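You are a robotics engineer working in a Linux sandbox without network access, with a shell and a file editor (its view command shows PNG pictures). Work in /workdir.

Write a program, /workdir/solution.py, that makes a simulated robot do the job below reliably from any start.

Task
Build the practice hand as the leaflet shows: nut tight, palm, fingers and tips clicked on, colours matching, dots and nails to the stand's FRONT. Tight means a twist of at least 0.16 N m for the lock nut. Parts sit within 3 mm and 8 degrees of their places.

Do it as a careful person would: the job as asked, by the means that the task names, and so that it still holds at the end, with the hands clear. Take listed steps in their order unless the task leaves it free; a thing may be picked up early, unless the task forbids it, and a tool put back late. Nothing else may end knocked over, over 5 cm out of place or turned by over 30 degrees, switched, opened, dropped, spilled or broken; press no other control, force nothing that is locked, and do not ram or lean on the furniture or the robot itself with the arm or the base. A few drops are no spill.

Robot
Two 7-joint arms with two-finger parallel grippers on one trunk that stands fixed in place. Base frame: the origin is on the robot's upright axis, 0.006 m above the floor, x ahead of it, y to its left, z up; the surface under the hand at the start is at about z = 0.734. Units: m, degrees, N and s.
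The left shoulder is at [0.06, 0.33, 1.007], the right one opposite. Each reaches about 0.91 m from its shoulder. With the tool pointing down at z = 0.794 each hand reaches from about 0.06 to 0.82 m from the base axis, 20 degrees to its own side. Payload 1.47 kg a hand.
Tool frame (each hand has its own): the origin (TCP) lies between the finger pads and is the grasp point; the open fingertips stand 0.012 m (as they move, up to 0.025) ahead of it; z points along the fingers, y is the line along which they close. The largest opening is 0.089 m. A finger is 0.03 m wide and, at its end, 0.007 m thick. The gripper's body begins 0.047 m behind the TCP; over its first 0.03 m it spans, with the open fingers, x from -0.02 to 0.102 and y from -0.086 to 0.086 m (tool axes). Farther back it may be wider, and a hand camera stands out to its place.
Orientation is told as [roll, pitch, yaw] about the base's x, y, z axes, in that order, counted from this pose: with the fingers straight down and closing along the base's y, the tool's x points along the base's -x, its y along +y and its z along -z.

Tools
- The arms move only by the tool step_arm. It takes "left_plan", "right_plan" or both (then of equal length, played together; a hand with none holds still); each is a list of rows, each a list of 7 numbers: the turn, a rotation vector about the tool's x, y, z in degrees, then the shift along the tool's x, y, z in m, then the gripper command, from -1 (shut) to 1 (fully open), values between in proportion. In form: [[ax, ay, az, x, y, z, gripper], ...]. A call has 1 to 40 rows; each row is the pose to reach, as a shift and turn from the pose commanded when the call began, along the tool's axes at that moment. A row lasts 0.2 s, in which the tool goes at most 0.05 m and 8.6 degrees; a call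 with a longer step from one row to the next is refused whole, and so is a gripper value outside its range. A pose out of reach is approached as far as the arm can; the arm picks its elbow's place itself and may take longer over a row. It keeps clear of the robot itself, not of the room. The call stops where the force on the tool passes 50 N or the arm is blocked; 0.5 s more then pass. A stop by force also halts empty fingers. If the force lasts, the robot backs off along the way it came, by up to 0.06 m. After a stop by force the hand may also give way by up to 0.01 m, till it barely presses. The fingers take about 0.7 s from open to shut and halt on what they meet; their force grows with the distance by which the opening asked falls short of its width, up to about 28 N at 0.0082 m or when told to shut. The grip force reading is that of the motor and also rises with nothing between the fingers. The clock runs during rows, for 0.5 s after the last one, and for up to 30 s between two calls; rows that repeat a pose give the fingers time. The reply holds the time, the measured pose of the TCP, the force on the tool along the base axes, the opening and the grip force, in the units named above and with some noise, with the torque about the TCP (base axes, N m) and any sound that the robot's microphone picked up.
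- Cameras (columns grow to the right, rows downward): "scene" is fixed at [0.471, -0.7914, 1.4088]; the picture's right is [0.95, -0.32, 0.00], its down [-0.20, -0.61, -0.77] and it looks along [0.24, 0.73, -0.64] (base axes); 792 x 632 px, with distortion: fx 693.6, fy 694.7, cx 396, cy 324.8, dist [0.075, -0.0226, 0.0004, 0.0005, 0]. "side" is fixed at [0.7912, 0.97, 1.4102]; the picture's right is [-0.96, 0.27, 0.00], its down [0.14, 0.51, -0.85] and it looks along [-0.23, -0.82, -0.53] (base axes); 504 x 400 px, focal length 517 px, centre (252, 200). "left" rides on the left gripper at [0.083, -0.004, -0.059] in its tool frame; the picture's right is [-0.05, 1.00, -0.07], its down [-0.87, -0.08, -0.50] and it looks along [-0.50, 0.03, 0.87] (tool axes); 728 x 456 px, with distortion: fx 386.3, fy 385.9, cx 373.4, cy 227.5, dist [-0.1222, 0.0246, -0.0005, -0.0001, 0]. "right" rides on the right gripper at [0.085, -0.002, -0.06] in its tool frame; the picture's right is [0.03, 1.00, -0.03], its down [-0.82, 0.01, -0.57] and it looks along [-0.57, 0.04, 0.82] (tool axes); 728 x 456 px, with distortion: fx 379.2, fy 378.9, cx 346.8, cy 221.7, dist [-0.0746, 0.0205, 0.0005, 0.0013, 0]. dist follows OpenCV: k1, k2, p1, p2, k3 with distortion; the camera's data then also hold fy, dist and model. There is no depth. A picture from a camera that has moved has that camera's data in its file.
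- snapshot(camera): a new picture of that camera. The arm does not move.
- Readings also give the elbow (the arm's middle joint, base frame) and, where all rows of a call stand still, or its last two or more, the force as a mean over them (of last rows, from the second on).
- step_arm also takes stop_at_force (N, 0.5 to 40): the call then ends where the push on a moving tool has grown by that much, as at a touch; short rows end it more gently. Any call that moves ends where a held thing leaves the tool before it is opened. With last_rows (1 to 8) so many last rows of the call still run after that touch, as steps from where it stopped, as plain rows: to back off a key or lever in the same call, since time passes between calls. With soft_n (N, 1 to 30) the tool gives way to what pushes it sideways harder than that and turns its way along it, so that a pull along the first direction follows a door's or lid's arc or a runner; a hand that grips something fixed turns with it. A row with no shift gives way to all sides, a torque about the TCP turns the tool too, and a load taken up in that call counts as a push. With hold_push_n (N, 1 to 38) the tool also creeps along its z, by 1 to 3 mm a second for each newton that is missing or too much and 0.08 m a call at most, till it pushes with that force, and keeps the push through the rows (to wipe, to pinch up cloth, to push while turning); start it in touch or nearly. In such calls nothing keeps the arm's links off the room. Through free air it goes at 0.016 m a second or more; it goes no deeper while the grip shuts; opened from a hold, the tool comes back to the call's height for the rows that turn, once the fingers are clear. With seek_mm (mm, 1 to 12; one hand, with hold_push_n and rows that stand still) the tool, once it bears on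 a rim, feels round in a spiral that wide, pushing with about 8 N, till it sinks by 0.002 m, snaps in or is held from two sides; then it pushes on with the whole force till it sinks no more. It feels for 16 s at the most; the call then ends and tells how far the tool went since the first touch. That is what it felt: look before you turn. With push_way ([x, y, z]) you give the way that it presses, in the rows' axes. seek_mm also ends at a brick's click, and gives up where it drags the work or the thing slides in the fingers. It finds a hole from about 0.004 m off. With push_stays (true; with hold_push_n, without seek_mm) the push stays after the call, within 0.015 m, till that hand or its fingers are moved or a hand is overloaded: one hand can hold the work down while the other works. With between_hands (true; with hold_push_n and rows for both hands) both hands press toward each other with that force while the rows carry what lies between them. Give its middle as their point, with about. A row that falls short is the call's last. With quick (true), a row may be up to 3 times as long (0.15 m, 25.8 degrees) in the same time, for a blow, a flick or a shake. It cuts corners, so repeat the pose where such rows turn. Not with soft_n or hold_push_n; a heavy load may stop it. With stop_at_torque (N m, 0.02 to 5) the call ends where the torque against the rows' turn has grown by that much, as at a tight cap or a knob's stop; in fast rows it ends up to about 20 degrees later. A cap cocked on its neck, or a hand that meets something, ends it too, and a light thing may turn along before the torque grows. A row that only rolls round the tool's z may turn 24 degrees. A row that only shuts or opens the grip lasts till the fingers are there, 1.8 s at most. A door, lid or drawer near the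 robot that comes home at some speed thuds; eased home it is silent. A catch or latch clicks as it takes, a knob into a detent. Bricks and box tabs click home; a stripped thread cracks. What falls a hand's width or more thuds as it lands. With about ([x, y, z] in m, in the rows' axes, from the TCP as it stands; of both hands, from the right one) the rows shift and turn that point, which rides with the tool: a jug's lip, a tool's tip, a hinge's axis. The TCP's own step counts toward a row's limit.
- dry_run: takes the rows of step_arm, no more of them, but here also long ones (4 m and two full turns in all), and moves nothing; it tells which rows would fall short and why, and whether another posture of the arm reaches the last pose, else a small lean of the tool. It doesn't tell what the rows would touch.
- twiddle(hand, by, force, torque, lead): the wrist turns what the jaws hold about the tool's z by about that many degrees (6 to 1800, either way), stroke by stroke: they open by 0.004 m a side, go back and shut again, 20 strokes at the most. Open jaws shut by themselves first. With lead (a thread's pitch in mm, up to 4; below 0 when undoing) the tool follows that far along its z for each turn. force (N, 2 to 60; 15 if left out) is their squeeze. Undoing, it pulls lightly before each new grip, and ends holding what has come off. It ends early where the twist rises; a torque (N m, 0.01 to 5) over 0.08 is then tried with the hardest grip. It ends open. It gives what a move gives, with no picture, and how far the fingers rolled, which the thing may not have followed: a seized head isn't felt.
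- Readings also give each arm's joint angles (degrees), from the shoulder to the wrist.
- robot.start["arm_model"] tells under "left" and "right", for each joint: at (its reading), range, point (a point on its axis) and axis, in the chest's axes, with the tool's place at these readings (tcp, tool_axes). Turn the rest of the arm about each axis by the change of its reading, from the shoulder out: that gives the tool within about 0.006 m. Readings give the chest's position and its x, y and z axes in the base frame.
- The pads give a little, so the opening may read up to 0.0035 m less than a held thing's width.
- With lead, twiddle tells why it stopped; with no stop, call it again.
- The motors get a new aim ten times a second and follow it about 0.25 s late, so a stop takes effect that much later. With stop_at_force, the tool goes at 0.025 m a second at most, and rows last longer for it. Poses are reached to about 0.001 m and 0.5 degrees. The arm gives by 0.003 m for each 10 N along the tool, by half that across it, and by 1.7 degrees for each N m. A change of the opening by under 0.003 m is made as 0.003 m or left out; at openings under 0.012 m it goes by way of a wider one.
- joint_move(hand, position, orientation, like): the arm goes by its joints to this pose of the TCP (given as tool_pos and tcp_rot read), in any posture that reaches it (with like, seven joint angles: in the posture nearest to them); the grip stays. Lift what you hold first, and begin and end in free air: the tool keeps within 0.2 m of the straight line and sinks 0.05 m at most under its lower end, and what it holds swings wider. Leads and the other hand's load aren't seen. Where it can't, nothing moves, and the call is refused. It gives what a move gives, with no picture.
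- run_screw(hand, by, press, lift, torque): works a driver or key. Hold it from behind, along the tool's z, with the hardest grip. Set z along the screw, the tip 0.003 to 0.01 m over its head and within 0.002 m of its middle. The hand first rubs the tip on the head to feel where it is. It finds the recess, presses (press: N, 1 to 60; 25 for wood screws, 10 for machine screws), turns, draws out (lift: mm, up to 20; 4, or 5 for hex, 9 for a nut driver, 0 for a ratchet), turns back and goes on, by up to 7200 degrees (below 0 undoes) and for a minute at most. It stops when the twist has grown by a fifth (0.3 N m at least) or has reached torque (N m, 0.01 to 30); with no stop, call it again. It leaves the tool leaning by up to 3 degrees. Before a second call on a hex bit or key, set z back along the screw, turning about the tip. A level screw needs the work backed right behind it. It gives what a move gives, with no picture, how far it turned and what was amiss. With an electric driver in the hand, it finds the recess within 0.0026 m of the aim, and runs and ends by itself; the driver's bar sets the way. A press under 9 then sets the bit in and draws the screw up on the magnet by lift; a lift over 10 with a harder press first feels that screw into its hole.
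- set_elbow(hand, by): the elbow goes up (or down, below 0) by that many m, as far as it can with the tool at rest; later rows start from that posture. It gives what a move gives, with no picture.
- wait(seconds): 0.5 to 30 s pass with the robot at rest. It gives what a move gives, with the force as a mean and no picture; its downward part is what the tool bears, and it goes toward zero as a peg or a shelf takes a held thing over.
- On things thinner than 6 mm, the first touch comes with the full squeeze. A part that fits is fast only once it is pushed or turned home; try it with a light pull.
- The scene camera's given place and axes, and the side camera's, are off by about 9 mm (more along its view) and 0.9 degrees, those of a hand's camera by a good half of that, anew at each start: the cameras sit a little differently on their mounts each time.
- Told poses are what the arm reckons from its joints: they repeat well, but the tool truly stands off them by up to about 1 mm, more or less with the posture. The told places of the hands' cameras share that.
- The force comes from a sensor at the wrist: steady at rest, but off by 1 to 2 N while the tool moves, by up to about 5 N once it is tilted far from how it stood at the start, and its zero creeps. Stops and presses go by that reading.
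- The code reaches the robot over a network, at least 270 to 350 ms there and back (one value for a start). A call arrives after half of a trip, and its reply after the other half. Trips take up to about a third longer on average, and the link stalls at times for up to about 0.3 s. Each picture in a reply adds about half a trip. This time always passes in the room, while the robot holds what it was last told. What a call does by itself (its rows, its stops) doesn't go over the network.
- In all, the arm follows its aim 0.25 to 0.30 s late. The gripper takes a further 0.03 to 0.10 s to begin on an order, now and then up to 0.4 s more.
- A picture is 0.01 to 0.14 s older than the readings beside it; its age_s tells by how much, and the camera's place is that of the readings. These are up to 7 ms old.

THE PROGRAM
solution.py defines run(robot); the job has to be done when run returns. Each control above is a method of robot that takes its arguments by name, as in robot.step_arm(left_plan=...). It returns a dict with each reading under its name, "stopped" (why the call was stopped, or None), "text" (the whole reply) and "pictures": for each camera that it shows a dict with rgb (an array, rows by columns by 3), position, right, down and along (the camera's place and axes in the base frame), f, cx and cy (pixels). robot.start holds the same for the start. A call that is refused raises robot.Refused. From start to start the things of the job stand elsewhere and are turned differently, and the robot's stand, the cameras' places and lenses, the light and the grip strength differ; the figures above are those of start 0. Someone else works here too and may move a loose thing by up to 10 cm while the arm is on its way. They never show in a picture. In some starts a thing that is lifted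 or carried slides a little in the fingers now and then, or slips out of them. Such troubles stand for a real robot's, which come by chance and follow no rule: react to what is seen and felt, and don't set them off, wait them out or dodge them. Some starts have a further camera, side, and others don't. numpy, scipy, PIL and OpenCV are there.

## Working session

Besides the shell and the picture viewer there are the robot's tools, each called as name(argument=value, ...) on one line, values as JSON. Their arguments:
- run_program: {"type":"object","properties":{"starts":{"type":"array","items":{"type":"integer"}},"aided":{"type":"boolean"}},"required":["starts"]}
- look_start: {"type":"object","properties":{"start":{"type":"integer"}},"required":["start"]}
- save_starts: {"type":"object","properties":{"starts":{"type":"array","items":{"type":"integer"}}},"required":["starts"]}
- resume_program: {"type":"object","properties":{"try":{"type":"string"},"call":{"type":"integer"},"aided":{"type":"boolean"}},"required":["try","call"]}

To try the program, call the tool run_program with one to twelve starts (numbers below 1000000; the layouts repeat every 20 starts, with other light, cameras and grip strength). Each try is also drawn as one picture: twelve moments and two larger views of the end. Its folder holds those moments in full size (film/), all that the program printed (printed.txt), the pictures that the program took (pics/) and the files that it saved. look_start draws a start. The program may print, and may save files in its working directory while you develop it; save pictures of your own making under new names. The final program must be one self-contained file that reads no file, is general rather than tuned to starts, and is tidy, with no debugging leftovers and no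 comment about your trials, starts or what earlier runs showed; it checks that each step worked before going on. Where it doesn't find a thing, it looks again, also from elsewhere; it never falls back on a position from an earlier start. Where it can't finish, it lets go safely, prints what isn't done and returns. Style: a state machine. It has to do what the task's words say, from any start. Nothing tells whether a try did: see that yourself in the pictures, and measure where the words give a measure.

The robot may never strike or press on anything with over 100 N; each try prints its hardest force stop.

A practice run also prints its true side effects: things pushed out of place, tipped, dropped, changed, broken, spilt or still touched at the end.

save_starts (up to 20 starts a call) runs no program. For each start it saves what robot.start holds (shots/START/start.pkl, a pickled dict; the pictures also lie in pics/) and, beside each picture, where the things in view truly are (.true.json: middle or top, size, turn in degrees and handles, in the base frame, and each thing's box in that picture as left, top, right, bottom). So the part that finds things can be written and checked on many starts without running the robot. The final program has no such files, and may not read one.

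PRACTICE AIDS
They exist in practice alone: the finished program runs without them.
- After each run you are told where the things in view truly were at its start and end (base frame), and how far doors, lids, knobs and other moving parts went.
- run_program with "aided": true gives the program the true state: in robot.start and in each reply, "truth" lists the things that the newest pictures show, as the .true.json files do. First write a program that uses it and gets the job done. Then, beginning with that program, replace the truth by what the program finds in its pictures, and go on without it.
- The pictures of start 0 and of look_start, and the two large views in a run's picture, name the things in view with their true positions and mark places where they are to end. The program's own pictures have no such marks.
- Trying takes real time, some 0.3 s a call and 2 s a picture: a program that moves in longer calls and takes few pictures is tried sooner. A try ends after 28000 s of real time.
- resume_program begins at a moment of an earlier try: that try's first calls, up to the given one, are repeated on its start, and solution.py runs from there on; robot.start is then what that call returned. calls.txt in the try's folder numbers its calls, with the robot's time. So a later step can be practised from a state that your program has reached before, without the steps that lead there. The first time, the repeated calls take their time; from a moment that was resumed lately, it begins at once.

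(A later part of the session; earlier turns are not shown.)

```bash
cd /workdir && cat src/o_hands.py
```

```text
# ---------------------------------------------------------------- handling

TOUCH = 5.0
PUSHES = (6, 11, 16, 21, 26, 31, 36, 40, 42, 42)
NAIL_LEAN = 3  # a jaw that bears on the nail tilts a tip backward by about this much
TIGHT = 0.27  # N m; well over the 0.16 that is asked for


class Hands:
    """Picks parts up, sets them down and puts them on."""

    def __init__(self, eyes):
        self.eyes, self.mover, self.rig, self.bench = eyes, eyes.mover, eyes.rig, eyes.bench
        self.unloaded, self.axes = np.zeros(3), TOOL_DOWN

    def feel_to(self, hand, *goals, pace=5.0, force=TOUCH):
        """Moves on till the last goal or a touch. Returns how far short of the goal the tool is."""
        self.rig.glide(hand, *goals, pace=pace, stop_at_force=force)
        self.mover.check_hold(hand)
        return apart(self.rig.tool(hand), goals[-1])[0]

    def to_height(self, hand, height, **options):
        tool = self.rig.tool(hand)
        return self.feel_to(hand, shift((height - tool[2, 3]) * Z) @ tool, **options)

    def tare(self, hand):
        self.unloaded, self.axes, self.rig.clicks = self.rig.force(hand), self.rig.tool(hand)[:3, :3], 0

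    def load(self, hand):
        return self.rig.force(hand) - self.unloaded

    def bear(self, hand, push, part):
        """Bears down on a part's seat with a force, a little toward the rod so that the stand doesn't rock."""
        inward = (self.bench.stand - self.bench.seat(part))[:3, 3] * [1, 1, 0] / 450
        self.rig.lean(hand, self.load(hand) + push * (inward - Z), self.axes)
        self.mover.check_hold(hand)

    def close_on(self, hand, part, T, grasp):
        """Goes in from before a part, which has the pose T, and grips it. The opening tells how far the jaws turned it."""
        goal = T @ grasp.pose
        before = goal @ shift((8 - grasp.back) * Z)
        if self.feel_to(hand, before, goal @ shift(-4 * Z)) < 3 and self.feel_to(hand, goal, pace=1.5) < 3:
            self.tare(hand)
            self.rig.jaws(hand, 0)
        width = self.rig.opening(hand)
        ways = (turn(yaw * T[2, :3]) @ grasp.pose[:3, 1] for yaw in sorted(range(-80, 81, 5), key=abs))
        across = next((way for way in ways if 0.92 * np.ptp(grasp.body @ way) - 3.5 < width), None)
        if across is None or width > grasp.width + 2:
            self.rig.jaws(hand, grasp.width + PICK_SPARE)
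            self.feel_to(hand, before)
            raise Trouble(f"the jaws missed the {part.name}")
        tool = self.rig.tool(hand)
        held = inv(tool) @ T @ about(rot(0, -NAIL_LEAN * part.is_tip * across[1] ** 2), part.shape.middle)
        held = about(turn_onto(T[:3, :3] @ across @ tool[:3, :3], Y), apply(held, grasp.body.mean(0))) @ held
        held[1, 3] -= midway(apply(held, grasp.body))[1]
        self.mover.holds[hand], part.pose, part.stage = Hold(part, held, width), None, Stage.LOOSE

    def take(self, part, move):
        self.mover.park(OTHER[move.hand])
        self.rig.jaws(move.hand, move.grasp.width + PICK_SPARE)
        self.mover.travel(move.hand, move.posture)
        self.eyes.confirm(part, move.hand)
        self.close_on(move.hand, part, part.pose, move.grasp)

    def pick(self, part, move):
        self.take(part, move)
        self.to_height(move.hand, self.rig.tool(move.hand)[2, 3] + LIFT, force=10)
        self.eyes.sight_held(move.hand)

    def release(self, hand):
        """Lets go of a part and backs off. Returns the part's pose."""
        hold, tool = self.mover.holds[hand], self.rig.tool(hand)
        corners = apply(hold.pose, hold.part.shape.corners)
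        self.rig.jaws(hand, hold.width + RELEASE_SPARE + 1)
        self.mover.holds[hand] = None
        self.feel_to(hand, tool @ shift((corners[:, 2].min() - fingertip(hold.width) - 18) * Z), force=10)
        return tool @ hold.pose

    def carry_over(self, hand, site):
        """Brings a part above a site."""
        goal = site.pose @ inv(self.mover.holds[hand].pose)
        posture = self.mover.posture(hand, shift(site.rise * Z) @ goal, goal)[0]
        if posture is None:
            raise Trouble("the part has turned in the jaws")
        self.mover.travel(hand, posture)
        self.eyes.sight_held(hand)

    def set_down(self, hand, site):
        part = self.mover.holds[hand].part
        self.carry_over(hand, site)
        goal = self.mover.tool_for(hand, site.pose, True)
        if self.feel_to(hand, shift(25 * Z) @ goal, shift(4 * Z) @ goal) < 3:
            self.feel_to(hand, shift(-2.5 * Z) @ goal, pace=0.6, force=2.5)
        part.pose = self.release(hand)

    def withdraw(self, hand):
        """Lifts a hand clear of the work, and lays down what it holds."""
        hold, tool = self.mover.holds[hand], self.rig.tool(hand)
        near_stand = norm((tool - self.bench.stand)[:2, 3]) < 130
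        height = self.bench.summit() + 90 if near_stand and hold else self.bench.board[2, 3] + 130
        if tool[2, 3] < height - 5:
            self.to_height(hand, height, force=10)
        if hold:
            self.mover.park(OTHER[hand])
            self.set_down(hand, resting_site(self.mover, hand))

    def let_go(self, hand):
        """Lowers what a hand still holds till it touches, and leaves it there."""
        if self.mover.holds[hand]:
            self.to_height(hand, self.bench.board[2, 3], pace=2)
            self.release(hand)
            self.withdraw(hand)

    def hand_over(self, plan):
        giver, taker, grasp = plan.move.hand, plan.takeover.hand, plan.takeover.grasp
        hold = self.mover.holds[giver]
        self.mover.travel(giver, plan.meeting)
        self.rig.jaws(taker, grasp.width + 2 * PICK_SPARE)
        self.mover.travel(taker, plan.takeover.posture)
        self.mover.check_hold(giver)
        self.eyes.sight_held(giver, [self.eyes.snap(hand) for hand in HANDS])
        self.close_on(taker, hold.part, self.mover.held_pose(giver), grasp)
        self.release(giver)
        self.mover.park(giver)
        self.mover.check_hold(taker)

    def put_on(self, hand, site):
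        """Slides the part in a hand onto its peg or rod. Returns the hands whose cameras see it there."""
        part = self.mover.holds[hand].part
        self.carry_over(hand, site)
        goal = self.mover.tool_for(hand, self.bench.seat(part), not part.shape.keyed)
        self.feel_to(hand, shift(site.rise * Z) @ goal, shift((part.travel + 7) * Z) @ goal)
        onlookers = [hand, OTHER[hand]][:1 + self.eyes.watch(OTHER[hand], part)]
        for tries in (0, 1, 7, 16):
            self.mover.check_hold(hand)
            goal = self.eyes.aim(onlookers)
            if apart(goal, self.rig.tool(hand))[1] > 35 or self.feel_to(hand, shift((part.travel + 3) * Z) @ goal, pace=2) > 3:
                raise Trouble(f"the {part.name} can't be lined up in this grip")
            if any(self.slide_on(hand, goal, k) for k in range(tries)):
                return onlookers
        raise Trouble(f"the {part.name} doesn't go on")

    def slide_on(self, hand, goal, k):
        """Lowers a part at the k-th point of a spiral round the aim. Where it meets the rim it is lifted again."""
        hold = self.mover.holds[hand]
        part, seat = hold.part, (goal @ hold.pose)[:3, 3]
        if k:
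            aside = rot(2, 137.5 * k) @ [0.7 * np.sqrt(k), 0, part.travel + 2.5]
            self.feel_to(hand, shift(aside) @ about(rot(2, (0, 5, -5)[k % 3] * part.shape.keyed), seat) @ goal, pace=1.5)
        self.tare(hand)
        for push in PUSHES[:6 if part.shape.keyed else 3]:
            if self.load(hand)[2] < 3:
                self.to_height(hand, goal[2, 3] - 2, pace=0.6 if part.shape.keyed else 1.2, force=4)
            self.bear(hand, push, part)
            height = self.rig.tool(hand)[2, 3] - goal[2, 3]
            if height < part.proud:
                return True
            if height > part.travel - 0.8:
                break
        self.bear(hand, 0, part)
        self.to_height(hand, goal[2, 3] + part.travel + 2.5, pace=1.5, force=15)
        return False

    def push(self, hand, part):
        """Pushes on a part harder and harder, till it clicks or the hand slides past it. Tells whether it clicked."""
        lowest = self.rig.tool(hand)[2, 3] - part.proud
        for push in PUSHES if part.shape.keyed else ():
            if self.rig.clicks or self.rig.tool(hand)[2, 3] < lowest:
                break
            if push > self.load(hand)[2] + 2:
                self.bear(hand, push, part)
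        if self.load(hand)[2] > 8:
            self.bear(hand, 3, part)
        return self.rig.clicks > 0

    def push_home(self, hand):
        """Pushes the part in a hand down on its seat, and lets go of it."""
        part = self.mover.holds[hand].part
        part.fast = self.push(hand, part) or part.shape in (COLLAR, SLEEVE)
        part.pose, part.stage = self.mover.held_pose(hand) if part.shape is NUT else self.bench.seat(part), Stage.MOUNTED
        self.release(hand)

    def press(self, part):
        """Presses a part home from above with the sides of the jaws, which can't slip as a grip can."""
        corners = part.shape.corners
        crown = apply(part.pose, corners[corners[:, 2] > part.shape.height - 0.5].mean(0))
        R = self.bench.stand[:3, :3] @ frame(downward(90, 3), Z)
        touch = pose(R, crown + R @ [16, 0, -12])
        postures = {hand: self.mover.posture(hand, shift(35 * Z) @ touch, touch) for hand in HANDS}
        hand = min(HANDS, key=lambda hand: postures[hand][1])
        if postures[hand][0] is None:
            raise Trouble(f"the top of the {part.name} is out of reach")
        self.mover.park(OTHER[hand])
        self.rig.jaws(hand, 17 if part.shape is PALM else 0)
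        self.mover.travel(hand, postures[hand][0])
        if self.feel_to(hand, shift(5 * Z) @ touch) > 3:
            raise Trouble(f"something is over the {part.name}")
        self.tare(hand)
        self.feel_to(hand, shift(-4 * Z) @ touch, pace=0.6, force=4)
        part.fast |= self.push(hand, part)
        self.rig.glide(hand, shift(35 * Z) @ touch)

    def strokes(self, seat):
        """Ways to turn the nut at any height: the cost, the hand, its first posture, the tool's first pose and the turn."""
        for hand, tilt, span in itertools.product(HANDS, (-25, -15, -5, 5, 15, 25), (90, 150)):
            arm, R = self.rig.arms[hand], rot(1, tilt) @ TOOL_DOWN
            low_corner = R @ [-16 * np.sign(R[2, 0]), 0, fingertip(NUT_WIDTH)]
            tool = seat @ pose(R, 3 * Z - low_corner * [0.3, 0, 1])
            middle = min(range(0, 360, 5), key=lambda yaw: arm.stretch(about(rot(2, yaw), seat[:3, 3]) @ tool))
            arc = [about(rot(2, middle + yaw), seat[:3, 3]) @ tool for yaw in np.linspace(span / 2, -span / 2 - 15, 11)]
            posture, cost = self.mover.posture(hand, arc[0] @ shift(-45 * Z), *arc)
            yield cost - span / 20 + max(max(map(arm.stretch, arc)) - 600, 0) / 15, hand, posture, arc[0], span

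    def stroke(self, hand, arc, axis):
        """Grips the nut and turns it along an arc. Where it resists, the hand bears down so that the stand stays put,
        and turns on in small steps. Returns the twist that the nut then bears."""
        free = self.rig.torque(hand, axis)[2]
        self.rig.jaws(hand, 0)
        if abs(self.rig.opening(hand) - NUT_WIDTH) > 4:
            raise Trouble("the jaws missed the nut")
        stopped = self.rig.glide(hand, *arc, stop_at_torque=0.3)["stopped"]
        if stopped or self.rig.torque(hand, axis)[2] - free > 0.12:
            self.rig.lean(hand, -8 * Z, self.rig.tool(hand)[:3, :3])
            for _ in range(10):
                missing = TIGHT + free - self.rig.torque(hand, axis)[2]
                if missing <= 0:
                    break
                tool = self.rig.tool(hand)
                self.rig.play(hand, [inv(tool) @ about(rot(2, -0.4 - 3 * missing), axis) @ tool] * 3)
        return self.rig.torque(hand, axis)[2] - free

    def tighten(self, nut):
        """Screws the nut down stroke by stroke, till it is tight."""
        seat = self.bench.seat(nut)
        _, hand, posture, start, span = min(self.strokes(seat), key=itemgetter(0))
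        if posture is None:
            raise Trouble("the nut is out of reach")
        self.mover.park(OTHER[hand])
        self.rig.jaws(hand, NUT_WIDTH + PICK_SPARE)
        self.mover.travel(hand, posture)
        if self.feel_to(hand, start) > 3:
            raise Trouble("the jaws don't get round the nut")
        arc = [about(rot(2, -a), seat[:3, 3]) @ shift(-PITCH * a / 360 * Z) @ start for a in np.arange(0, span + 1, 7.5)]
        for _ in range(3200 // span):
            try:
                twist = self.stroke(hand, arc, seat[:3, 3])
            finally:
                self.rig.jaws(hand, NUT_WIDTH + 8)
            if twist >= TIGHT:
                break
            self.rig.glide(hand, *arc[np.argmin([apart(T, self.rig.tool(hand))[1] for T in arc])::-1])
        self.feel_to(hand, self.rig.tool(hand) @ shift(-45 * Z), force=10)
        nut.pose, nut.fast = seat, twist >= TIGHT
```

```bash
cd /workdir && cat src/p_job.py
```

```text
# ---------------------------------------------------------------- the job

MOST_SETBACKS = 15
PLACE_TOLERANCE, TURN_TOLERANCE = 3, 8


class State(Enum):
    CHOOSE = auto()
    SURVEY = auto()
    LOCATE = auto()
    PICK = auto()
    SET_DOWN = auto()
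    HAND_OVER = auto()
    PUT_ON = auto()
    FASTEN = auto()
    CHECK = auto()
    RECOVER = auto()
    FINISH = auto()
    DONE = auto()


class Job:
    """The state machine. Each state is a method of its name that returns the next state, or raises Trouble."""

    def __init__(self, robot):
        self.bench = Bench(make_kit())
        self.mover = Mover(Rig(robot), self.bench)
        self.eyes = Eyes(self.mover)
        self.hands = Hands(self.eyes)
        self.part, self.plan, self.move, self.onlookers = None, None, None, ()
        self.done = set()

    def run(self):
        state = State.CHOOSE
        while state is not State.DONE:
            try:
                state = getattr(self, state.name.lower())()
            except (Trouble, ValueError, cv2.error) as trouble:
                print(f"{state.name.lower()}: {trouble}")
                self.part.setbacks += 1
                state = State.RECOVER if self.part.setbacks < MOST_SETBACKS + 3 else State.FINISH

    def choose(self):
        self.part = next((part for part in self.bench.parts if part.stage < Stage.CHECKED), None)
        if self.part is None or self.part.setbacks >= MOST_SETBACKS:
            return State.FINISH
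        return State.LOCATE if self.bench.surveyed else State.SURVEY

    def survey(self):
        self.eyes.survey(DICE.uniform(-50, 50, 3) * [1, 1, 0] * min(self.part.setbacks, 1))
        self.bench.surveyed = True
        return State.CHOOSE

    def locate(self):
        part, self.onlookers = self.part, ()
        if part.pose is None and part.last_seen is not None:
            self.eyes.search(part)
        if part.pose is None:
            part.setbacks += 1
            return State.SURVEY
        if part.stage is Stage.LOOSE:
            self.eyes.inspect(part)
            return State.PICK
        self.eyes.review(part)
        return State.FASTEN if part.stage is Stage.MOUNTED else State.CHECK

    def pick(self):
        self.plan = Planner(self.mover, self.part).plan()
        self.move = self.plan.move
        self.hands.pick(self.part, self.move)
        return State.PUT_ON if self.plan.seats else State.HAND_OVER if self.plan.takeover else State.SET_DOWN

    def set_down(self):
        self.hands.set_down(self.move.hand, self.move.goal)
        self.part.moves += 1
        self.part.setbacks += self.part.moves > 2
        return State.CHOOSE

    def hand_over(self):
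        self.hands.hand_over(self.plan)
        self.move = self.plan.takeover
        return State.PUT_ON

    def put_on(self):
        self.onlookers = self.hands.put_on(self.move.hand, self.move.goal)
        self.hands.push_home(self.move.hand)
        return State.FASTEN if self.part.shape is NUT else State.CHECK

    def fasten(self):
        self.onlookers = ()
        if self.part.shape is NUT:
            self.hands.tighten(self.part)
        elif self.part.shape.keyed:
            self.hands.press(self.part)
        self.part.fastenings += 1
        return State.CHECK

    def check(self):
        """A part that is not fast, or is seen off its seat, is fastened again. If that doesn't help, it is named at the end."""
        part = self.part
        distance, angle = self.eyes.review(part, self.onlookers)
        if part.fast and distance < PLACE_TOLERANCE and angle < TURN_TOLERANCE:
            self.done.add(part)
        elif part.fastenings < 2:
            return State.FASTEN
        part.pose, part.stage = self.bench.seat(part), Stage.CHECKED
        return State.CHOOSE

    def recover(self):
        if self.bench.board is not None:
            for hand in sorted(HANDS, key=lambda hand: self.mover.holds[hand] is not None):
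                self.hands.withdraw(hand)
        return State.CHOOSE

    def finish(self):
        for step, hand in itertools.product((self.hands.let_go, self.mover.park), HANDS):
            try:
                step(hand)
            except Trouble as trouble:
                print(f"finish: {trouble}")
        left = [part.name for part in self.bench.parts if part not in self.done]
        print("Not done: " + ", ".join(left) if left else "The practice hand is built.")
        return State.DONE


def run(robot):
    Job(robot).run()
```

```bash
cd /workdir && cat src/a_geometry.py src/b_solids.py src/c_parts.py src/d_arm.py
```

```text
"""Builds the practice hand: collar, sleeve, lock nut, palm, five fingers, five tips.

The parts are found by fitting their shapes to the hand cameras' pictures, grasps are planned
against what was seen, and each step is checked before the next begins.
Lengths are in mm and angles in degrees; a pose is a 4 x 4 matrix.
"""
import itertools
from contextlib import suppress
from copy import copy
from dataclasses import dataclass
from enum import Enum, IntEnum, auto
from functools import cached_property, lru_cache
from operator import itemgetter

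import cv2
import numpy as np
from scipy import ndimage
from scipy.optimize import least_squares, linear_sum_assignment
from scipy.sparse import csr_matrix
from scipy.sparse.csgraph import dijkstra
from scipy.spatial import ConvexHull
from scipy.spatial.distance import cdist
from scipy.spatial.transform import Rotation

X, Y, Z = np.eye(3)
WORLD = np.eye(4)
HANDS = ("left", "right")
DICE = np.random.default_rng()
OTHER = {"left": "right", "right": "left"}


# ---------------------------------------------------------------- geometry

def norm(v):
    return np.linalg.norm(v, axis=-1)


def unit(v):
    v = np.asarray(v, float)
    return v / np.maximum(norm(v), 1e-12)[..., None]


def midway(values):
    return (values.min(0) + values.max(0)) / 2


def wrap(angle):
    return (angle + 180) % 360 - 180


def heading(v):
    return np.degrees(np.arctan2(v[1], v[0]))


def angle_between(a, b):
    return np.degrees(np.arccos(np.clip(unit(a) @ unit(b), -1, 1)))


def rot(axis, angle):
    """Rotation matrices about the x (0), y (1) or z (2) axis."""
    a = np.radians(np.asarray(angle, float))
    i, j = (axis + 1) % 3, (axis + 2) % 3
    R = np.zeros(a.shape + (3, 3))
    R[..., axis, axis] = 1
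    R[..., i, i] = R[..., j, j] = np.cos(a)
    R[..., j, i] = np.sin(a)
    R[..., i, j] = -R[..., j, i]
    return R


def turn(vector):
    return Rotation.from_rotvec(vector, degrees=True).as_matrix()


def turn_of(T):
    return Rotation.from_matrix(T[..., :3, :3]).as_rotvec(degrees=True)


def turn_onto(a, b):
    """The smallest rotation that takes direction a to direction b."""
    return turn(unit(np.cross(a, b)) * angle_between(a, b))


def pose(R=WORLD[:3, :3], p=(0, 0, 0)):
    T = np.zeros(np.shape(R)[:-2] + (4, 4))
    T[..., :3, :3], T[..., :3, 3], T[..., 3, 3] = R, p, 1
    return T


def shift(v):
    return pose(p=v)


def inv(T):
    return pose(T[:3, :3].T, -T[:3, 3] @ T[:3, :3])


def apply(T, points):
    return np.asarray(points) @ T[:3, :3].T + T[:3, 3]


def about(R, point):
    """The rotation R about a point, as a pose."""
    return pose(R, point - R @ point)


def frame(z, x):
    """Axes with the given z, and x as near to the given one as it can be."""
    z = unit(z)
    y = unit(np.cross(z, x))
    return np.stack([np.cross(y, z), y, z], 1)


def apart(A, B):
    """The distance and the angle between two poses."""
    return norm(A[:3, 3] - B[:3, 3]), norm(turn_of(inv(A) @ B))


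def blend(A, B, share):
    D = inv(A) @ B
    return A @ pose(turn(turn_of(D) * share), D[:3, 3] * share)


# ---------------------------------------------------------------- shapes

BEARINGS = rot(2, np.arange(120) * 137.508) @ rot(1, np.degrees(np.arccos(np.linspace(-0.992, 0.992, 120)))) @ Z


def ring(a, b, z, n=24, power=2.0, x=0.0):
    """A level superellipse with half axes a and b."""
    t = np.arange(n) * 2 * np.pi / n
    c, s = np.cos(t), np.sin(t)
    return np.c_[x + a * np.sign(c) * abs(c) ** (2 / power),
                 b * np.sign(s) * abs(s) ** (2 / power), np.full(n, z)]


def box(xs, ys, zs):
    return np.array(list(itertools.product(xs, ys, zs)), float)


class Solid:
    """A convex body of one colour."""

    def __init__(self, colour, *corners):
        self.colour = colour
        self.corners = np.vstack(corners)
        self.middle = midway(self.corners)
        self.radius = norm(self.corners - self.middle).max()

    @cached_property
    def hull(self):
        return ConvexHull(self.corners)

    @cached_property
    def planes(self):
        return np.unique(self.hull.equations.round(5), axis=0)

    def distance(self, points):
        """A lower bound of the points' distance; negative inside."""
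        return (points @ self.planes[:, :3].T + self.planes[:, 3]).max(-1)

    def crossed(self, points, eye, margin, behind=False):
        """Whether the sight lines to the points (with behind: also past them) meet the body."""
        way = unit(eye - points)
        hit = norm(np.cross(self.middle - points, way)) < self.radius + margin
        if hit.any():
            height = points[hit] @ self.planes[:, :3].T + self.planes[:, 3] - margin
            slope = way[hit] @ self.planes[:, :3].T + 1e-9
            t = -height / slope
            enter = np.where(slope < 0, t, -np.inf).max(1)
            leave = np.minimum(np.where(slope > 0, t, np.inf).min(1), norm(eye - points[hit]))
            hit[hit] = leave > (enter if behind else np.maximum(enter, 0))
        return hit

    def surface(self, spacing):
        """Points spread over the surface, and their normals."""
        a, b, c = self.corners[self.hull.simplices].transpose(1, 0, 2)
        area = np.cumsum(norm(np.cross(b - a, c - a)) / 2)
        k = np.arange(int(area[-1] / spacing ** 2) + 12) + 0.5
        face = np.searchsorted(area, k / len(k) * area[-1])
        u, v = np.sqrt(k * 0.7548777 % 1)[:, None], (k * 0.5698403 % 1)[:, None]
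        points = (1 - u) * a[face] + u * (1 - v) * b[face] + u * v * c[face]
        return points, self.hull.equations[face, :3]


class Mark:
    """A flat patch on a body (dot, hole, face), seen where the view is steep enough."""

    def __init__(self, colour, corners, normal, steep=0.35):
        self.colour, self.corners, self.normal, self.steep = colour, corners, normal, steep
        self.middle = corners.mean(0)


@dataclass
class Handle:
    """Where a thing may be gripped: points that the pads should cover, how many will do, and the tool's angles.

    Only what lies below top comes between the jaws.
    """
    points: np.ndarray
    enough: int
    rolls: np.ndarray
    tilts: np.ndarray
    top: float = np.inf


class Shape:
    """A thing made of solids and marks. Its z runs up from its foot and its front is -y.

    rests lists how it can lie, each as a tilt onto its front after a roll about its own z.
    """

    def __init__(self, solids, marks=(), rests=((0, 0),), handles=(), keyed=True):
        self.solids, self.marks = list(solids), list(marks)
        self.rests, self.handles, self.keyed = rests, handles, keyed
        self.corners = np.vstack([s.corners for s in self.solids])
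        self.middle = midway(self.corners)
        self.radius = norm(self.corners - self.middle).max()
        self.height = self.corners[:, 2].max()

    @cached_property
    def cloud(self):
        return np.vstack([self.corners] + [s.surface(3.5)[0] for s in self.solids])

    @cached_property
    def sketch(self):
        return self.cloud[np.unique((self.cloud / 8).round(), axis=0, return_index=True)[1]]

    @cached_property
    def spots(self):
        """Surface samples by colour: points, normals scaled by area, and from which BEARINGS each is seen."""
        samples = {}
        for solid in self.solids:
            spacing = np.sqrt(solid.hull.area / 90) + 0.6
            points, normals = solid.surface(spacing)
            bare = np.ones(len(points), bool)
            for mark in self.marks:
                if mark.colour != solid.colour:
                    bare &= norm(points - mark.middle) > norm(mark.corners - mark.middle).mean() + 0.8
            samples.setdefault(solid.colour, []).append(np.c_[points, normals * spacing ** 2][bare])
        for mark in self.marks:
            if all(mark.colour != solid.colour for solid in self.solids):
                points = np.r_[[mark.middle], mark.middle + 0.55 * (mark.corners - mark.middle)]
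                area = 2.8 * norm(mark.corners - mark.middle).mean() ** 2 / len(points)
                samples.setdefault(mark.colour, []).append(np.c_[points, np.tile(mark.normal * area, (len(points), 1))])
        spots = {}
        for colour, rows in samples.items():
            points, normals = np.hsplit(np.vstack(rows), 2)
            raised = points + unit(normals) * (1.0 if colour != "hole" else 9.0)
            hidden = [np.any([s.crossed(raised, 1e3 * way, 0) for s in self.solids], 0) for way in BEARINGS]
            spots[colour] = points, normals, ~np.array(hidden)
        return spots

    def below(self, height):
        return self.cloud if height > self.height else self.cloud[self.cloud[:, 2] <= height]

    def distance(self, points, within=30.0):
        """The least distance of the points from the shape, if it is under within."""
        least = within
        for solid in self.solids:
            near = points[norm(points - solid.middle) < solid.radius + least]
            if len(near):
                least = min(least, solid.distance(near).min())
        return least


def joined(things):
    """One shape made of several, each given with its pose."""
    return Shape([Solid(s.colour, apply(T, s.corners)) for shape, T in things for s in shape.solids],
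                 [Mark(m.colour, apply(T, m.corners), T[:3, :3] @ m.normal, m.steep)
                  for shape, T in things for m in shape.marks if shape.keyed and m.colour != "hole"])


# ---------------------------------------------------------------- the kit

BOARD_X, BOARD_Y, BOARD_THICK = (-390, 390), (-130, 150), 8
ROD_TOP, THREAD_TOP, FOOT_TOP, FOOT_RADIUS = 108, 88, 18.5, 61.5
NUT_WIDTH, PITCH = 41.6, 2.0


def peg(x, z, height, a, b, colour="white"):
    return Solid(colour, box((x - a, x + a), (-b, b), (z, z + height - 2)),
                 box((x - a + 0.8, x + a - 0.8), (0.8 - b, b - 0.8), (z + height,)))


def dot(colour, x, y, z, radius):
    return Mark(colour, ring(radius, radius, 0, 12)[:, [0, 2, 1]] + [x, y, z], -Y, 0.3)


def socket(a, b):
    return Mark("hole", box((-a, a), (-b, b), (0,)), -Z, 0.45)


def drum(colour, radius, height):
    return Solid(colour, ring(radius, radius, 0, 32), ring(radius, radius, height, 32))


def bore(top):
    return [Mark("hole", ring(6.2, 6.2, top, 16), Z, 0.55), Mark("hole", ring(6.2, 6.2, 0, 16), -Z, 0.55)]


def shaft(low, high, enough, step=10):
    return Handle(box((0,), (0,), np.arange(low, high + 1)), enough, np.r_[0:360:step], np.r_[-130:131:step // 2])


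def finger_shape(colour, a, length):
    b = 0.93 * a
    body = Solid("skin", ring(a, b, 0), ring(a, b, 0.55 * length), ring(0.92 * a, 0.92 * b, length))
    return Shape([body, peg(0, length, 9, 3.5, 2.25)], [dot(colour, 0, -b - 0.4, 8.2, 3.7), socket(4.35, 2.9)],
                 rests=[(0, 0)] + [(90, roll) for roll in range(0, 360, 90)], handles=[shaft(11, length - 1, 19)])


def tip_shape(colour, a):
    b = 0.92 * a
    body = [ring(s * a, s * b, z) for s, z in ((1, 0), (1, 12), (0.89, 20.2), (0.61, 25), (0.24, 26.9))]
    nail = [ring(0.75 * a * np.sin(t), 1.6 * np.sin(t), 13.5 * np.cos(t), 10) + [0, -0.92 * b, 20]
            for t in np.radians([8, 35, 62, 90, 118, 145, 172])]
    return Shape([Solid("skin", *body), Solid(colour, *nail)], [socket(3.85, 2.6)],
                 rests=[(0, 0), (87, 0)] + [(94, roll) for roll in (70, 135, 180, 225, 290)], handles=[shaft(2, 22, 19)])


@dataclass(frozen=True)
class Digit:
    name: str
    colour: str
    x: float
    z: float
    half_width: float
    length: float


DIGITS = (Digit("thumb", "red", 61, 44, 10.5, 30), Digit("index", "pink", 34.5, 90, 9.0, 46),
          Digit("middle", "purple", 11.5, 90, 9.25, 55), Digit("ring", "teal", -11.5, 90, 8.85, 49),
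          Digit("little", "yellow", -34.5, 90, 8.0, 34))


def palm_shape():
    wrist, *hand = [ring(a, b, z, 28, 3) for a, b, z in (
        (23.9, 17.8, 0), (28.4, 17.5, 19), (41, 16.6, 45), (46.8, 13.8, 77), (45.8, 10.9, 90))]
    ball = [ring(a, b, z, 20, 2, x) for a, b, z, x in (
        (11.9, 14.6, 18.1, 33.3), (21.8, 13.4, 35.4, 49.7), (23.2, 12.2, 44, 50.9))]
    return Shape([Solid("skin", *hand), Solid("skin", wrist, hand[0]), Solid("skin", *ball)]
                 + [peg(d.x, d.z, 12, 4.05, 2.55) for d in DIGITS],
                 [dot(d.colour, min(d.x, 57), -14.3, d.z - 8, 4.3) for d in DIGITS] + [socket(5.3, 3.2)],
                 rests=[(0, 0), (93, 0), (93, 180)],
                 handles=[Handle(box((-8, 0, 8), (0,), range(34, 71, 4)), 18, np.r_[0, 180], np.r_[-90:91:10]),
                          Handle(box((0,), range(-9, 10, 3), (9, 13, 17)), 14, np.r_[60:121:10, 240:301:10], np.r_[-140:141:5], 17)])


PALM = palm_shape()
COLLAR = Shape([drum("brass", 28.1, 14)], bore(6) + [Mark("brass", ring(r, r, 14, 32), Z, 0.3) for r in (24.2, 28)],
               rests=[(0, 0), (180, 0)], handles=[shaft(1, 13, 10, 20)], keyed=False)
SLEEVE = Shape([drum("skin", 23.5, 52)], bore(52) + [Mark("skin", ring(23.5, 23.5, 52, 32), Z, 0.3)],
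               rests=[(0, 0), (90, 0)], handles=[shaft(10, 51, 22, 20)], keyed=False)
NUT = Shape([drum("black", NUT_WIDTH / 2, 12)], bore(12), handles=[shaft(1, 11, 8, 20)], keyed=False)
STAND = Shape([Solid("black", *[ring(r, r, z, 48) for r, z in ((FOOT_RADIUS, 0), (FOOT_RADIUS, 15), (58, FOOT_TOP))]),
               Solid("steel", ring(5.8, 5.8, 18, 16), ring(5.8, 5.8, THREAD_TOP, 16)),
               peg(0, THREAD_TOP, ROD_TOP - THREAD_TOP, 4.75, 2.65, "steel")])
PINS = Shape([Solid("steel", box((-2.5, 2.5), (-2.5, 2.5), (0, 7)) + [side * x, y, 0])
              for side, y in ((1, -60), (-1, 40)) for x in range(110, 331, 55)])
BOARD = Shape(STAND.solids, [Mark("grey", box(BOARD_X, BOARD_Y, (0,)), Z)])


class Stage(IntEnum):
    LOOSE = auto()
    MOUNTED = auto()
    CHECKED = auto()


@dataclass(eq=False)
class Part:
    """A part of the kit: where it is, and its seat on its parent (on the stand, if it has none).

    It meets its peg or rod at travel above the seat, and slides on freely to less than proud above it.
    """
    name: str
    shape: Shape
    seat: np.ndarray
    travel: float
    proud: float
    parent: "Part" = None
    pose: np.ndarray = None
    last_seen: np.ndarray = None
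    stage: Stage = Stage.LOOSE
    fast: bool = False
    moves: int = 0
    fastenings: int = 0
    setbacks: int = 0

    @property
    def centre(self):
        return apply(self.pose, self.shape.middle)

    @property
    def is_finger(self):
        return self.parent is not None and self.parent.shape is PALM

    @property
    def is_tip(self):
        return self.parent is not None and self.parent.is_finger

    def lose(self):
        self.last_seen, self.pose, self.stage = self.centre, None, Stage.LOOSE


def make_kit():
    """The parts in the leaflet's order."""
    on_rod = [Part(name, shape, shift(z * Z), ROD_TOP - z, proud) for name, shape, z, proud in (
        ("collar", COLLAR, 20, 5), ("sleeve", SLEEVE, 26, 4), ("nut", NUT, 78, 16), ("palm", PALM, 92.2, 9))]
    fingers = [Part(f"{d.name} finger", finger_shape(d.colour, d.half_width, d.length), shift([d.x, 0, d.z]), 12, 7.5, on_rod[-1])
               for d in DIGITS]
    tips = [Part(f"{d.name} tip", tip_shape(d.colour, 0.92 * d.half_width), shift(d.length * Z), 9, 5.5, finger)
            for d, finger in zip(DIGITS, fingers)]
    return on_rod + fingers + tips


# ---------------------------------------------------------------- the robot

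FULL_OPEN = 88.8
# How an outstretched arm gives for each N: in mm outward, sideways and up, and in degrees of sag.
GIVE, SAG = np.array([[0.4, 0, 0.2], [0, 0.75, 0], [0.2, 0, 0.88]]), 0.08
TOOL_DOWN = np.diag([-1.0, 1.0, -1.0])


def fingertip(opening):
    """How far the fingertips stand ahead of the TCP; they swing on 55 mm links."""
    return np.sqrt(55 ** 2 - (opening / 2 - 9) ** 2) - 30


@lru_cache(maxsize=None)
def gripper_boxes(narrow, wide):
    """Boxes (low and high corner, tool axes) that hold the gripper between two openings; pads first."""
    far, near, y0, y1 = fingertip(max(narrow, min(wide, 18))), fingertip(wide), narrow / 2, wide / 2
    jaw = [((-16, y0, near - 39), (16, y1 + 6.6, far)),
           ((-9, y0 + 6, near - 41), (9, y1 + 13, far - 10)),
           ((-16, y0 + 4, -47), (16, y1 + 18, far - 39)),
           ((-8, y0 + 4, near - 70), (8, y1 + 31, far - 47)),
           ((-8, 20, -85), (8, 51 + 0.78 * y1, far - 58 - 0.35 * y0))]
    mirrored = [((a[0], -b[1], a[2]), (b[0], -a[1], b[2])) for a, b in jaw]
    body = [((-24, -51, -82), (38, 51, -46)), ((-38, -53, -175), (38, 53, -82)),
            ((-55, -19, -120), (-30, 19, -80)), ((30, -7, -125), (66, 7, -93)),
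            ((66, -20, -105), (112, 20, -54))]
    return np.array([b for pair in zip(jaw, mirrored) for b in pair] + body, float)


@lru_cache(maxsize=None)
def gripper_shape(opening, with_camera=True):
    boxes = gripper_boxes(opening, opening)
    return Shape([Solid(None, box(*b.T)) for b in (boxes if with_camera else boxes[:-2])])


def open_pads_shape():
    """The outline of the open jaws, exact enough to tell where a hand camera sits."""
    end, y, t = fingertip(FULL_OPEN), FULL_OPEN / 2, np.radians([0, 30, 60, 90])
    x, z = np.r_[12.15 + 3.85 * np.cos(t), 16], np.r_[end - 3.85 * (1 - np.sin(t)), end - 36]
    solids = []
    for side in (1, -1):
        layers = [np.c_[flip * x * (1 - bevel / 16), np.full(5, side * (y + depth)), z - bevel]
                  for depth, bevel in ((0.1, 1.15), (2.4, 0), (6.85, 0)) for flip in (1, -1)]
        solids += [Solid("black", *layers),
                   Solid("black", box((-9.3, 9.3), (side * (y + 6), side * (y + 12.9)), (end - 41, end - 10.3))),
                   Solid(None, box((-18, 18), (side * (y - 1), side * (y + 25)), (end - 70, end - 33)))]
    return Shape(solids)


class Trouble(Exception):
    """A step did not go as planned."""


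class Refusal(Trouble):
    """The robot refused a call, and nothing moved."""


class Kinematics:
    """Forward and inverse kinematics of one arm."""

    UPPER, FORE, HAND = np.array([[52.5, 0, 293], [-77.5, 0, 342.5], [-76, 0, 246.9]])
    FLANGE = np.diag([-1.0, -1.0, 1.0])
    STRETCH = 645.0

    def __init__(self, model, chest):
        self.shoulder = (np.array(chest) + model["point"][0]) * 1e3
        self.low, self.high = np.array(model["range"]).T
        self.sense = np.where(np.arange(7) % 2, 1, np.sign(model["axis"][0][2]))
        self.zeros = np.zeros(7)

    def forward(self, joints):
        """The tool's pose, and the places of the elbow, the forearm's bend, the wrist and the hand's back."""
        q = np.moveaxis((joints + self.zeros) * self.sense, -1, 0)
        upper = rot(2, q[0]) @ rot(1, q[1]) @ rot(2, q[2])
        fore = upper @ rot(1, q[3])
        hand = fore @ rot(2, q[4]) @ rot(1, q[5])
        elbow = self.shoulder + upper @ self.UPPER
        wrist = elbow + fore @ self.FORE
        links = [elbow, elbow + fore @ [-77.5, 0, 110], wrist, wrist + hand @ [-76, 0, 0], wrist + hand @ [-76, 0, 60]]
        return pose(hand @ rot(2, q[6]) @ self.FLANGE, wrist + hand @ self.HAND), np.stack(links, -2)

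    def told(self, joints):
        """The tool's pose as the robot reckons it, not knowing its joints' zero errors."""
        return self.forward(joints - self.zeros)[0]

    def correction(self, joints):
        return inv(self.told(joints)) @ self.forward(joints)[0]

    def stretch(self, T):
        """The least distance from the shoulder at which the wrist can be for a pose."""
        x, y, z = (self.shoulder - T[:3, 3]) @ T[:3, :3]
        return np.hypot(np.hypot(x, y) + self.HAND[0], z + self.HAND[2])

    def postures(self, T):
        """Joint angles that reach a pose, one set for each of many angles of the last joint."""
        if self.stretch(T) > self.STRETCH:
            return np.zeros((0, 7))
        q7 = np.repeat(np.arange(-171.0, 172, 2), 2)
        hand = T[:3, :3] @ self.FLANGE @ rot(2, -q7)
        wrist = T[:3, 3] - hand @ self.HAND - self.shoulder
        span, way = norm(wrist), unit(wrist)
        a, b = norm(self.UPPER), norm(self.FORE)
        with np.errstate(invalid="ignore"):
            q4 = np.degrees(np.arccos((span ** 2 - a * a - b * b) / (2 * a * b))) + angle_between(self.UPPER, self.FORE)
            local = self.UPPER + rot(1, q4) @ self.FORE
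            lean = heading((local[:, 2], local[:, 0]))
            wx, wz = (way * hand[:, :, 0]).sum(1), (way * hand[:, :, 2]).sum(1)
            swing = np.degrees(np.arccos(np.cos(np.radians(q4 - lean)) / np.hypot(wx, wz)))
            q6 = wrap(heading((wz, -wx)) + swing * np.resize([1, -1], len(q7)))
        good = np.isfinite(q6) & (span < self.STRETCH)
        q4, q6, q7, hand, way, lean = (v[good] for v in (q4, q6, q7, hand, way, lean))
        hinge = unit(np.cross(way, (hand @ rot(1, -q6))[:, :, 2]))
        upper = np.stack([np.cross(hinge, way), hinge, way], 2) @ rot(1, -lean)
        fore = upper @ rot(1, q4)
        q5 = heading(((hinge * hand[:, :, 1]).sum(1), -(fore[:, :, 0] * hand[:, :, 1]).sum(1)))
        q1, q3 = heading(upper[:, :2, 2].T), heading((-upper[:, 2, 0], upper[:, 2, 1]))
        q2 = np.degrees(np.arccos(np.clip(upper[:, 2, 2], -1, 1)))
        both = np.r_[np.c_[q1, q2, q3, q4, q5, q6, q7], np.c_[wrap(q1 + 180), -q2, wrap(q3 + 180), q4, q5, q6, q7]]
        both = both * self.sense - self.zeros
        return both[self.allowed(both)]

    def allowed(self, joints):
        return ((joints > self.low + 8) & (joints < self.high - 8)).all(-1)

    def strain(self, joints):
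        """How awkward postures are: near a joint's end, stretched, folded, with the wrist bent back or the elbow low."""
        used = (2 * joints - self.low - self.high) / (self.high - self.low)
        elbow = self.forward(joints)[1][..., 0, 2] - self.shoulder[2]
        excess = np.maximum(joints[..., [3, 3, 5]] * [-1, 1, -1] + [55, -130, -35], 0)
        return (used ** 6).sum(-1) + norm(excess / 20) ** 2 + (300 - elbow) / 300

    def nudged(self, joints, offset):
        """The nearest posture that has the TCP shifted by offset, however the tool then points."""
        goal = self.forward(joints)[0][:3, 3] + offset
        for _ in range(6):
            here, *moved = self.forward(joints + np.r_[np.zeros((1, 7)), np.eye(7)])[0][:, :3, 3]
            slope = moved - here
            joints = joints + slope @ np.linalg.solve(slope.T @ slope + np.eye(3), goal - here)
        return np.clip(joints, self.low + 9, self.high - 9)


class Rig:
    """The robot's controls, its latest readings and what it was last told."""

    def __init__(self, robot):
        self.robot, self.reading, self.swaying, self.clicks = robot, robot.start, False, 0
        self.arms = {h: Kinematics(robot.start["arm_model"][h], robot.start["chest position"]) for h in HANDS}
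        self.asked = {h: self.opening(h) for h in HANDS}
        self.commanded = {h: self.told(h) for h in HANDS}

    def call(self, control, **arguments):
        try:
            reply = getattr(self.robot, control)(**arguments)
        except self.robot.Refused as refusal:
            raise Refusal(f"{control} was refused: {refusal}") from None
        if "left_tool_pos" in reply:
            self.reading, self.swaying = reply, control == "joint_move"
        self.clicks += any(sound in str(reply.get("heard")) for sound in ("snap", "click"))
        return reply

    def settle(self):
        if self.swaying:
            self.call("wait", seconds=0.5)

    def told(self, hand):
        R = Rotation.from_euler("xyz", self.reading[f"{hand}_tcp_rot"], degrees=True).as_matrix()
        return pose(R @ TOOL_DOWN, np.array(self.reading[f"{hand}_tool_pos"]) * 1e3)

    def tool(self, hand):
        return self.told(hand) @ self.arms[hand].correction(self.joints(hand))

    def joints(self, hand):
        return np.array(self.reading[f"{hand}_joint angles"])

    def opening(self, hand):
        return self.reading[f"{hand}_gripper_width"] * 1e3

    def force(self, hand):
        return np.array(self.reading[f"{hand}_ft_force"])

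    def torque(self, hand, point):
        """The torque on the tool about a point, in N m."""
        lever = (self.tool(hand)[:3, 3] - point) / 1e3
        return np.array(self.reading[f"{hand}_torque"]) + np.cross(lever, self.force(hand))

    def play(self, hand, steps, **options):
        """Runs rows, given as steps from the pose last commanded."""
        grip = float(np.clip(2 * self.asked[hand] / FULL_OPEN - 1, -1, 1))
        rows = [[*turn_of(step).tolist(), *(step[:3, 3] / 1e3).tolist(), grip] for step in steps]
        reply = self.call("step_arm", **{f"{hand}_plan": rows}, **options)
        strayed = reply["stopped"] or options.keys() & {"hold_push_n", "soft_n"}
        self.commanded[hand] = self.told(hand) if strayed else self.commanded[hand] @ steps[-1]
        return reply

    def glide(self, hand, *goals, pace=20.0, **options):
        """Moves the tool along straight lines through the goals, by pace mm a row."""
        back = inv(self.commanded[hand] @ self.arms[hand].correction(self.joints(hand)))
        steps = []
        for A, B in itertools.pairwise([WORLD] + [back @ goal for goal in goals]):
            distance, angle = apart(A, B)
            count = int(max(distance / pace, angle / 8)) + 1
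            steps += [blend(A, B, (i + 1) / count) for i in range(count)]
        while True:
            reply = self.play(hand, steps[:40], **options)
            if reply["stopped"] or len(steps) <= 40:
                return reply
            steps = [inv(steps[39]) @ step for step in steps[40:]]

    def lean(self, hand, force, axes):
        """Adds a force to what the tool exerts, by aiming as much farther as the arm gives, and keeps it to some axes."""
        tool = self.tool(hand)
        outward = frame(Z, tool[:3, 3] - self.arms[hand].shoulder)
        aim = pose(turn(-SAG * force[2] * outward[:, 1]) @ axes, tool[:3, 3] + outward @ GIVE @ outward.T @ force)
        return self.play(hand, [blend(WORLD, inv(tool) @ aim, share) for share in (0.33, 0.67, 1, 1, 1)])

    def jaws(self, hand, opening):
        self.asked[hand] = opening
        return self.play(hand, [WORLD])

    def swing(self, hand, joints):
        T = self.arms[hand].told(joints)
        angles = Rotation.from_matrix(T[:3, :3] @ TOOL_DOWN).as_euler("xyz", degrees=True)
        reply = self.call("joint_move", hand=hand, position=(T[:3, 3] / 1e3).tolist(),
                          orientation=angles.tolist(), like=joints.tolist())
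        self.commanded[hand] = self.told(hand) if reply["stopped"] else T
        return reply
```

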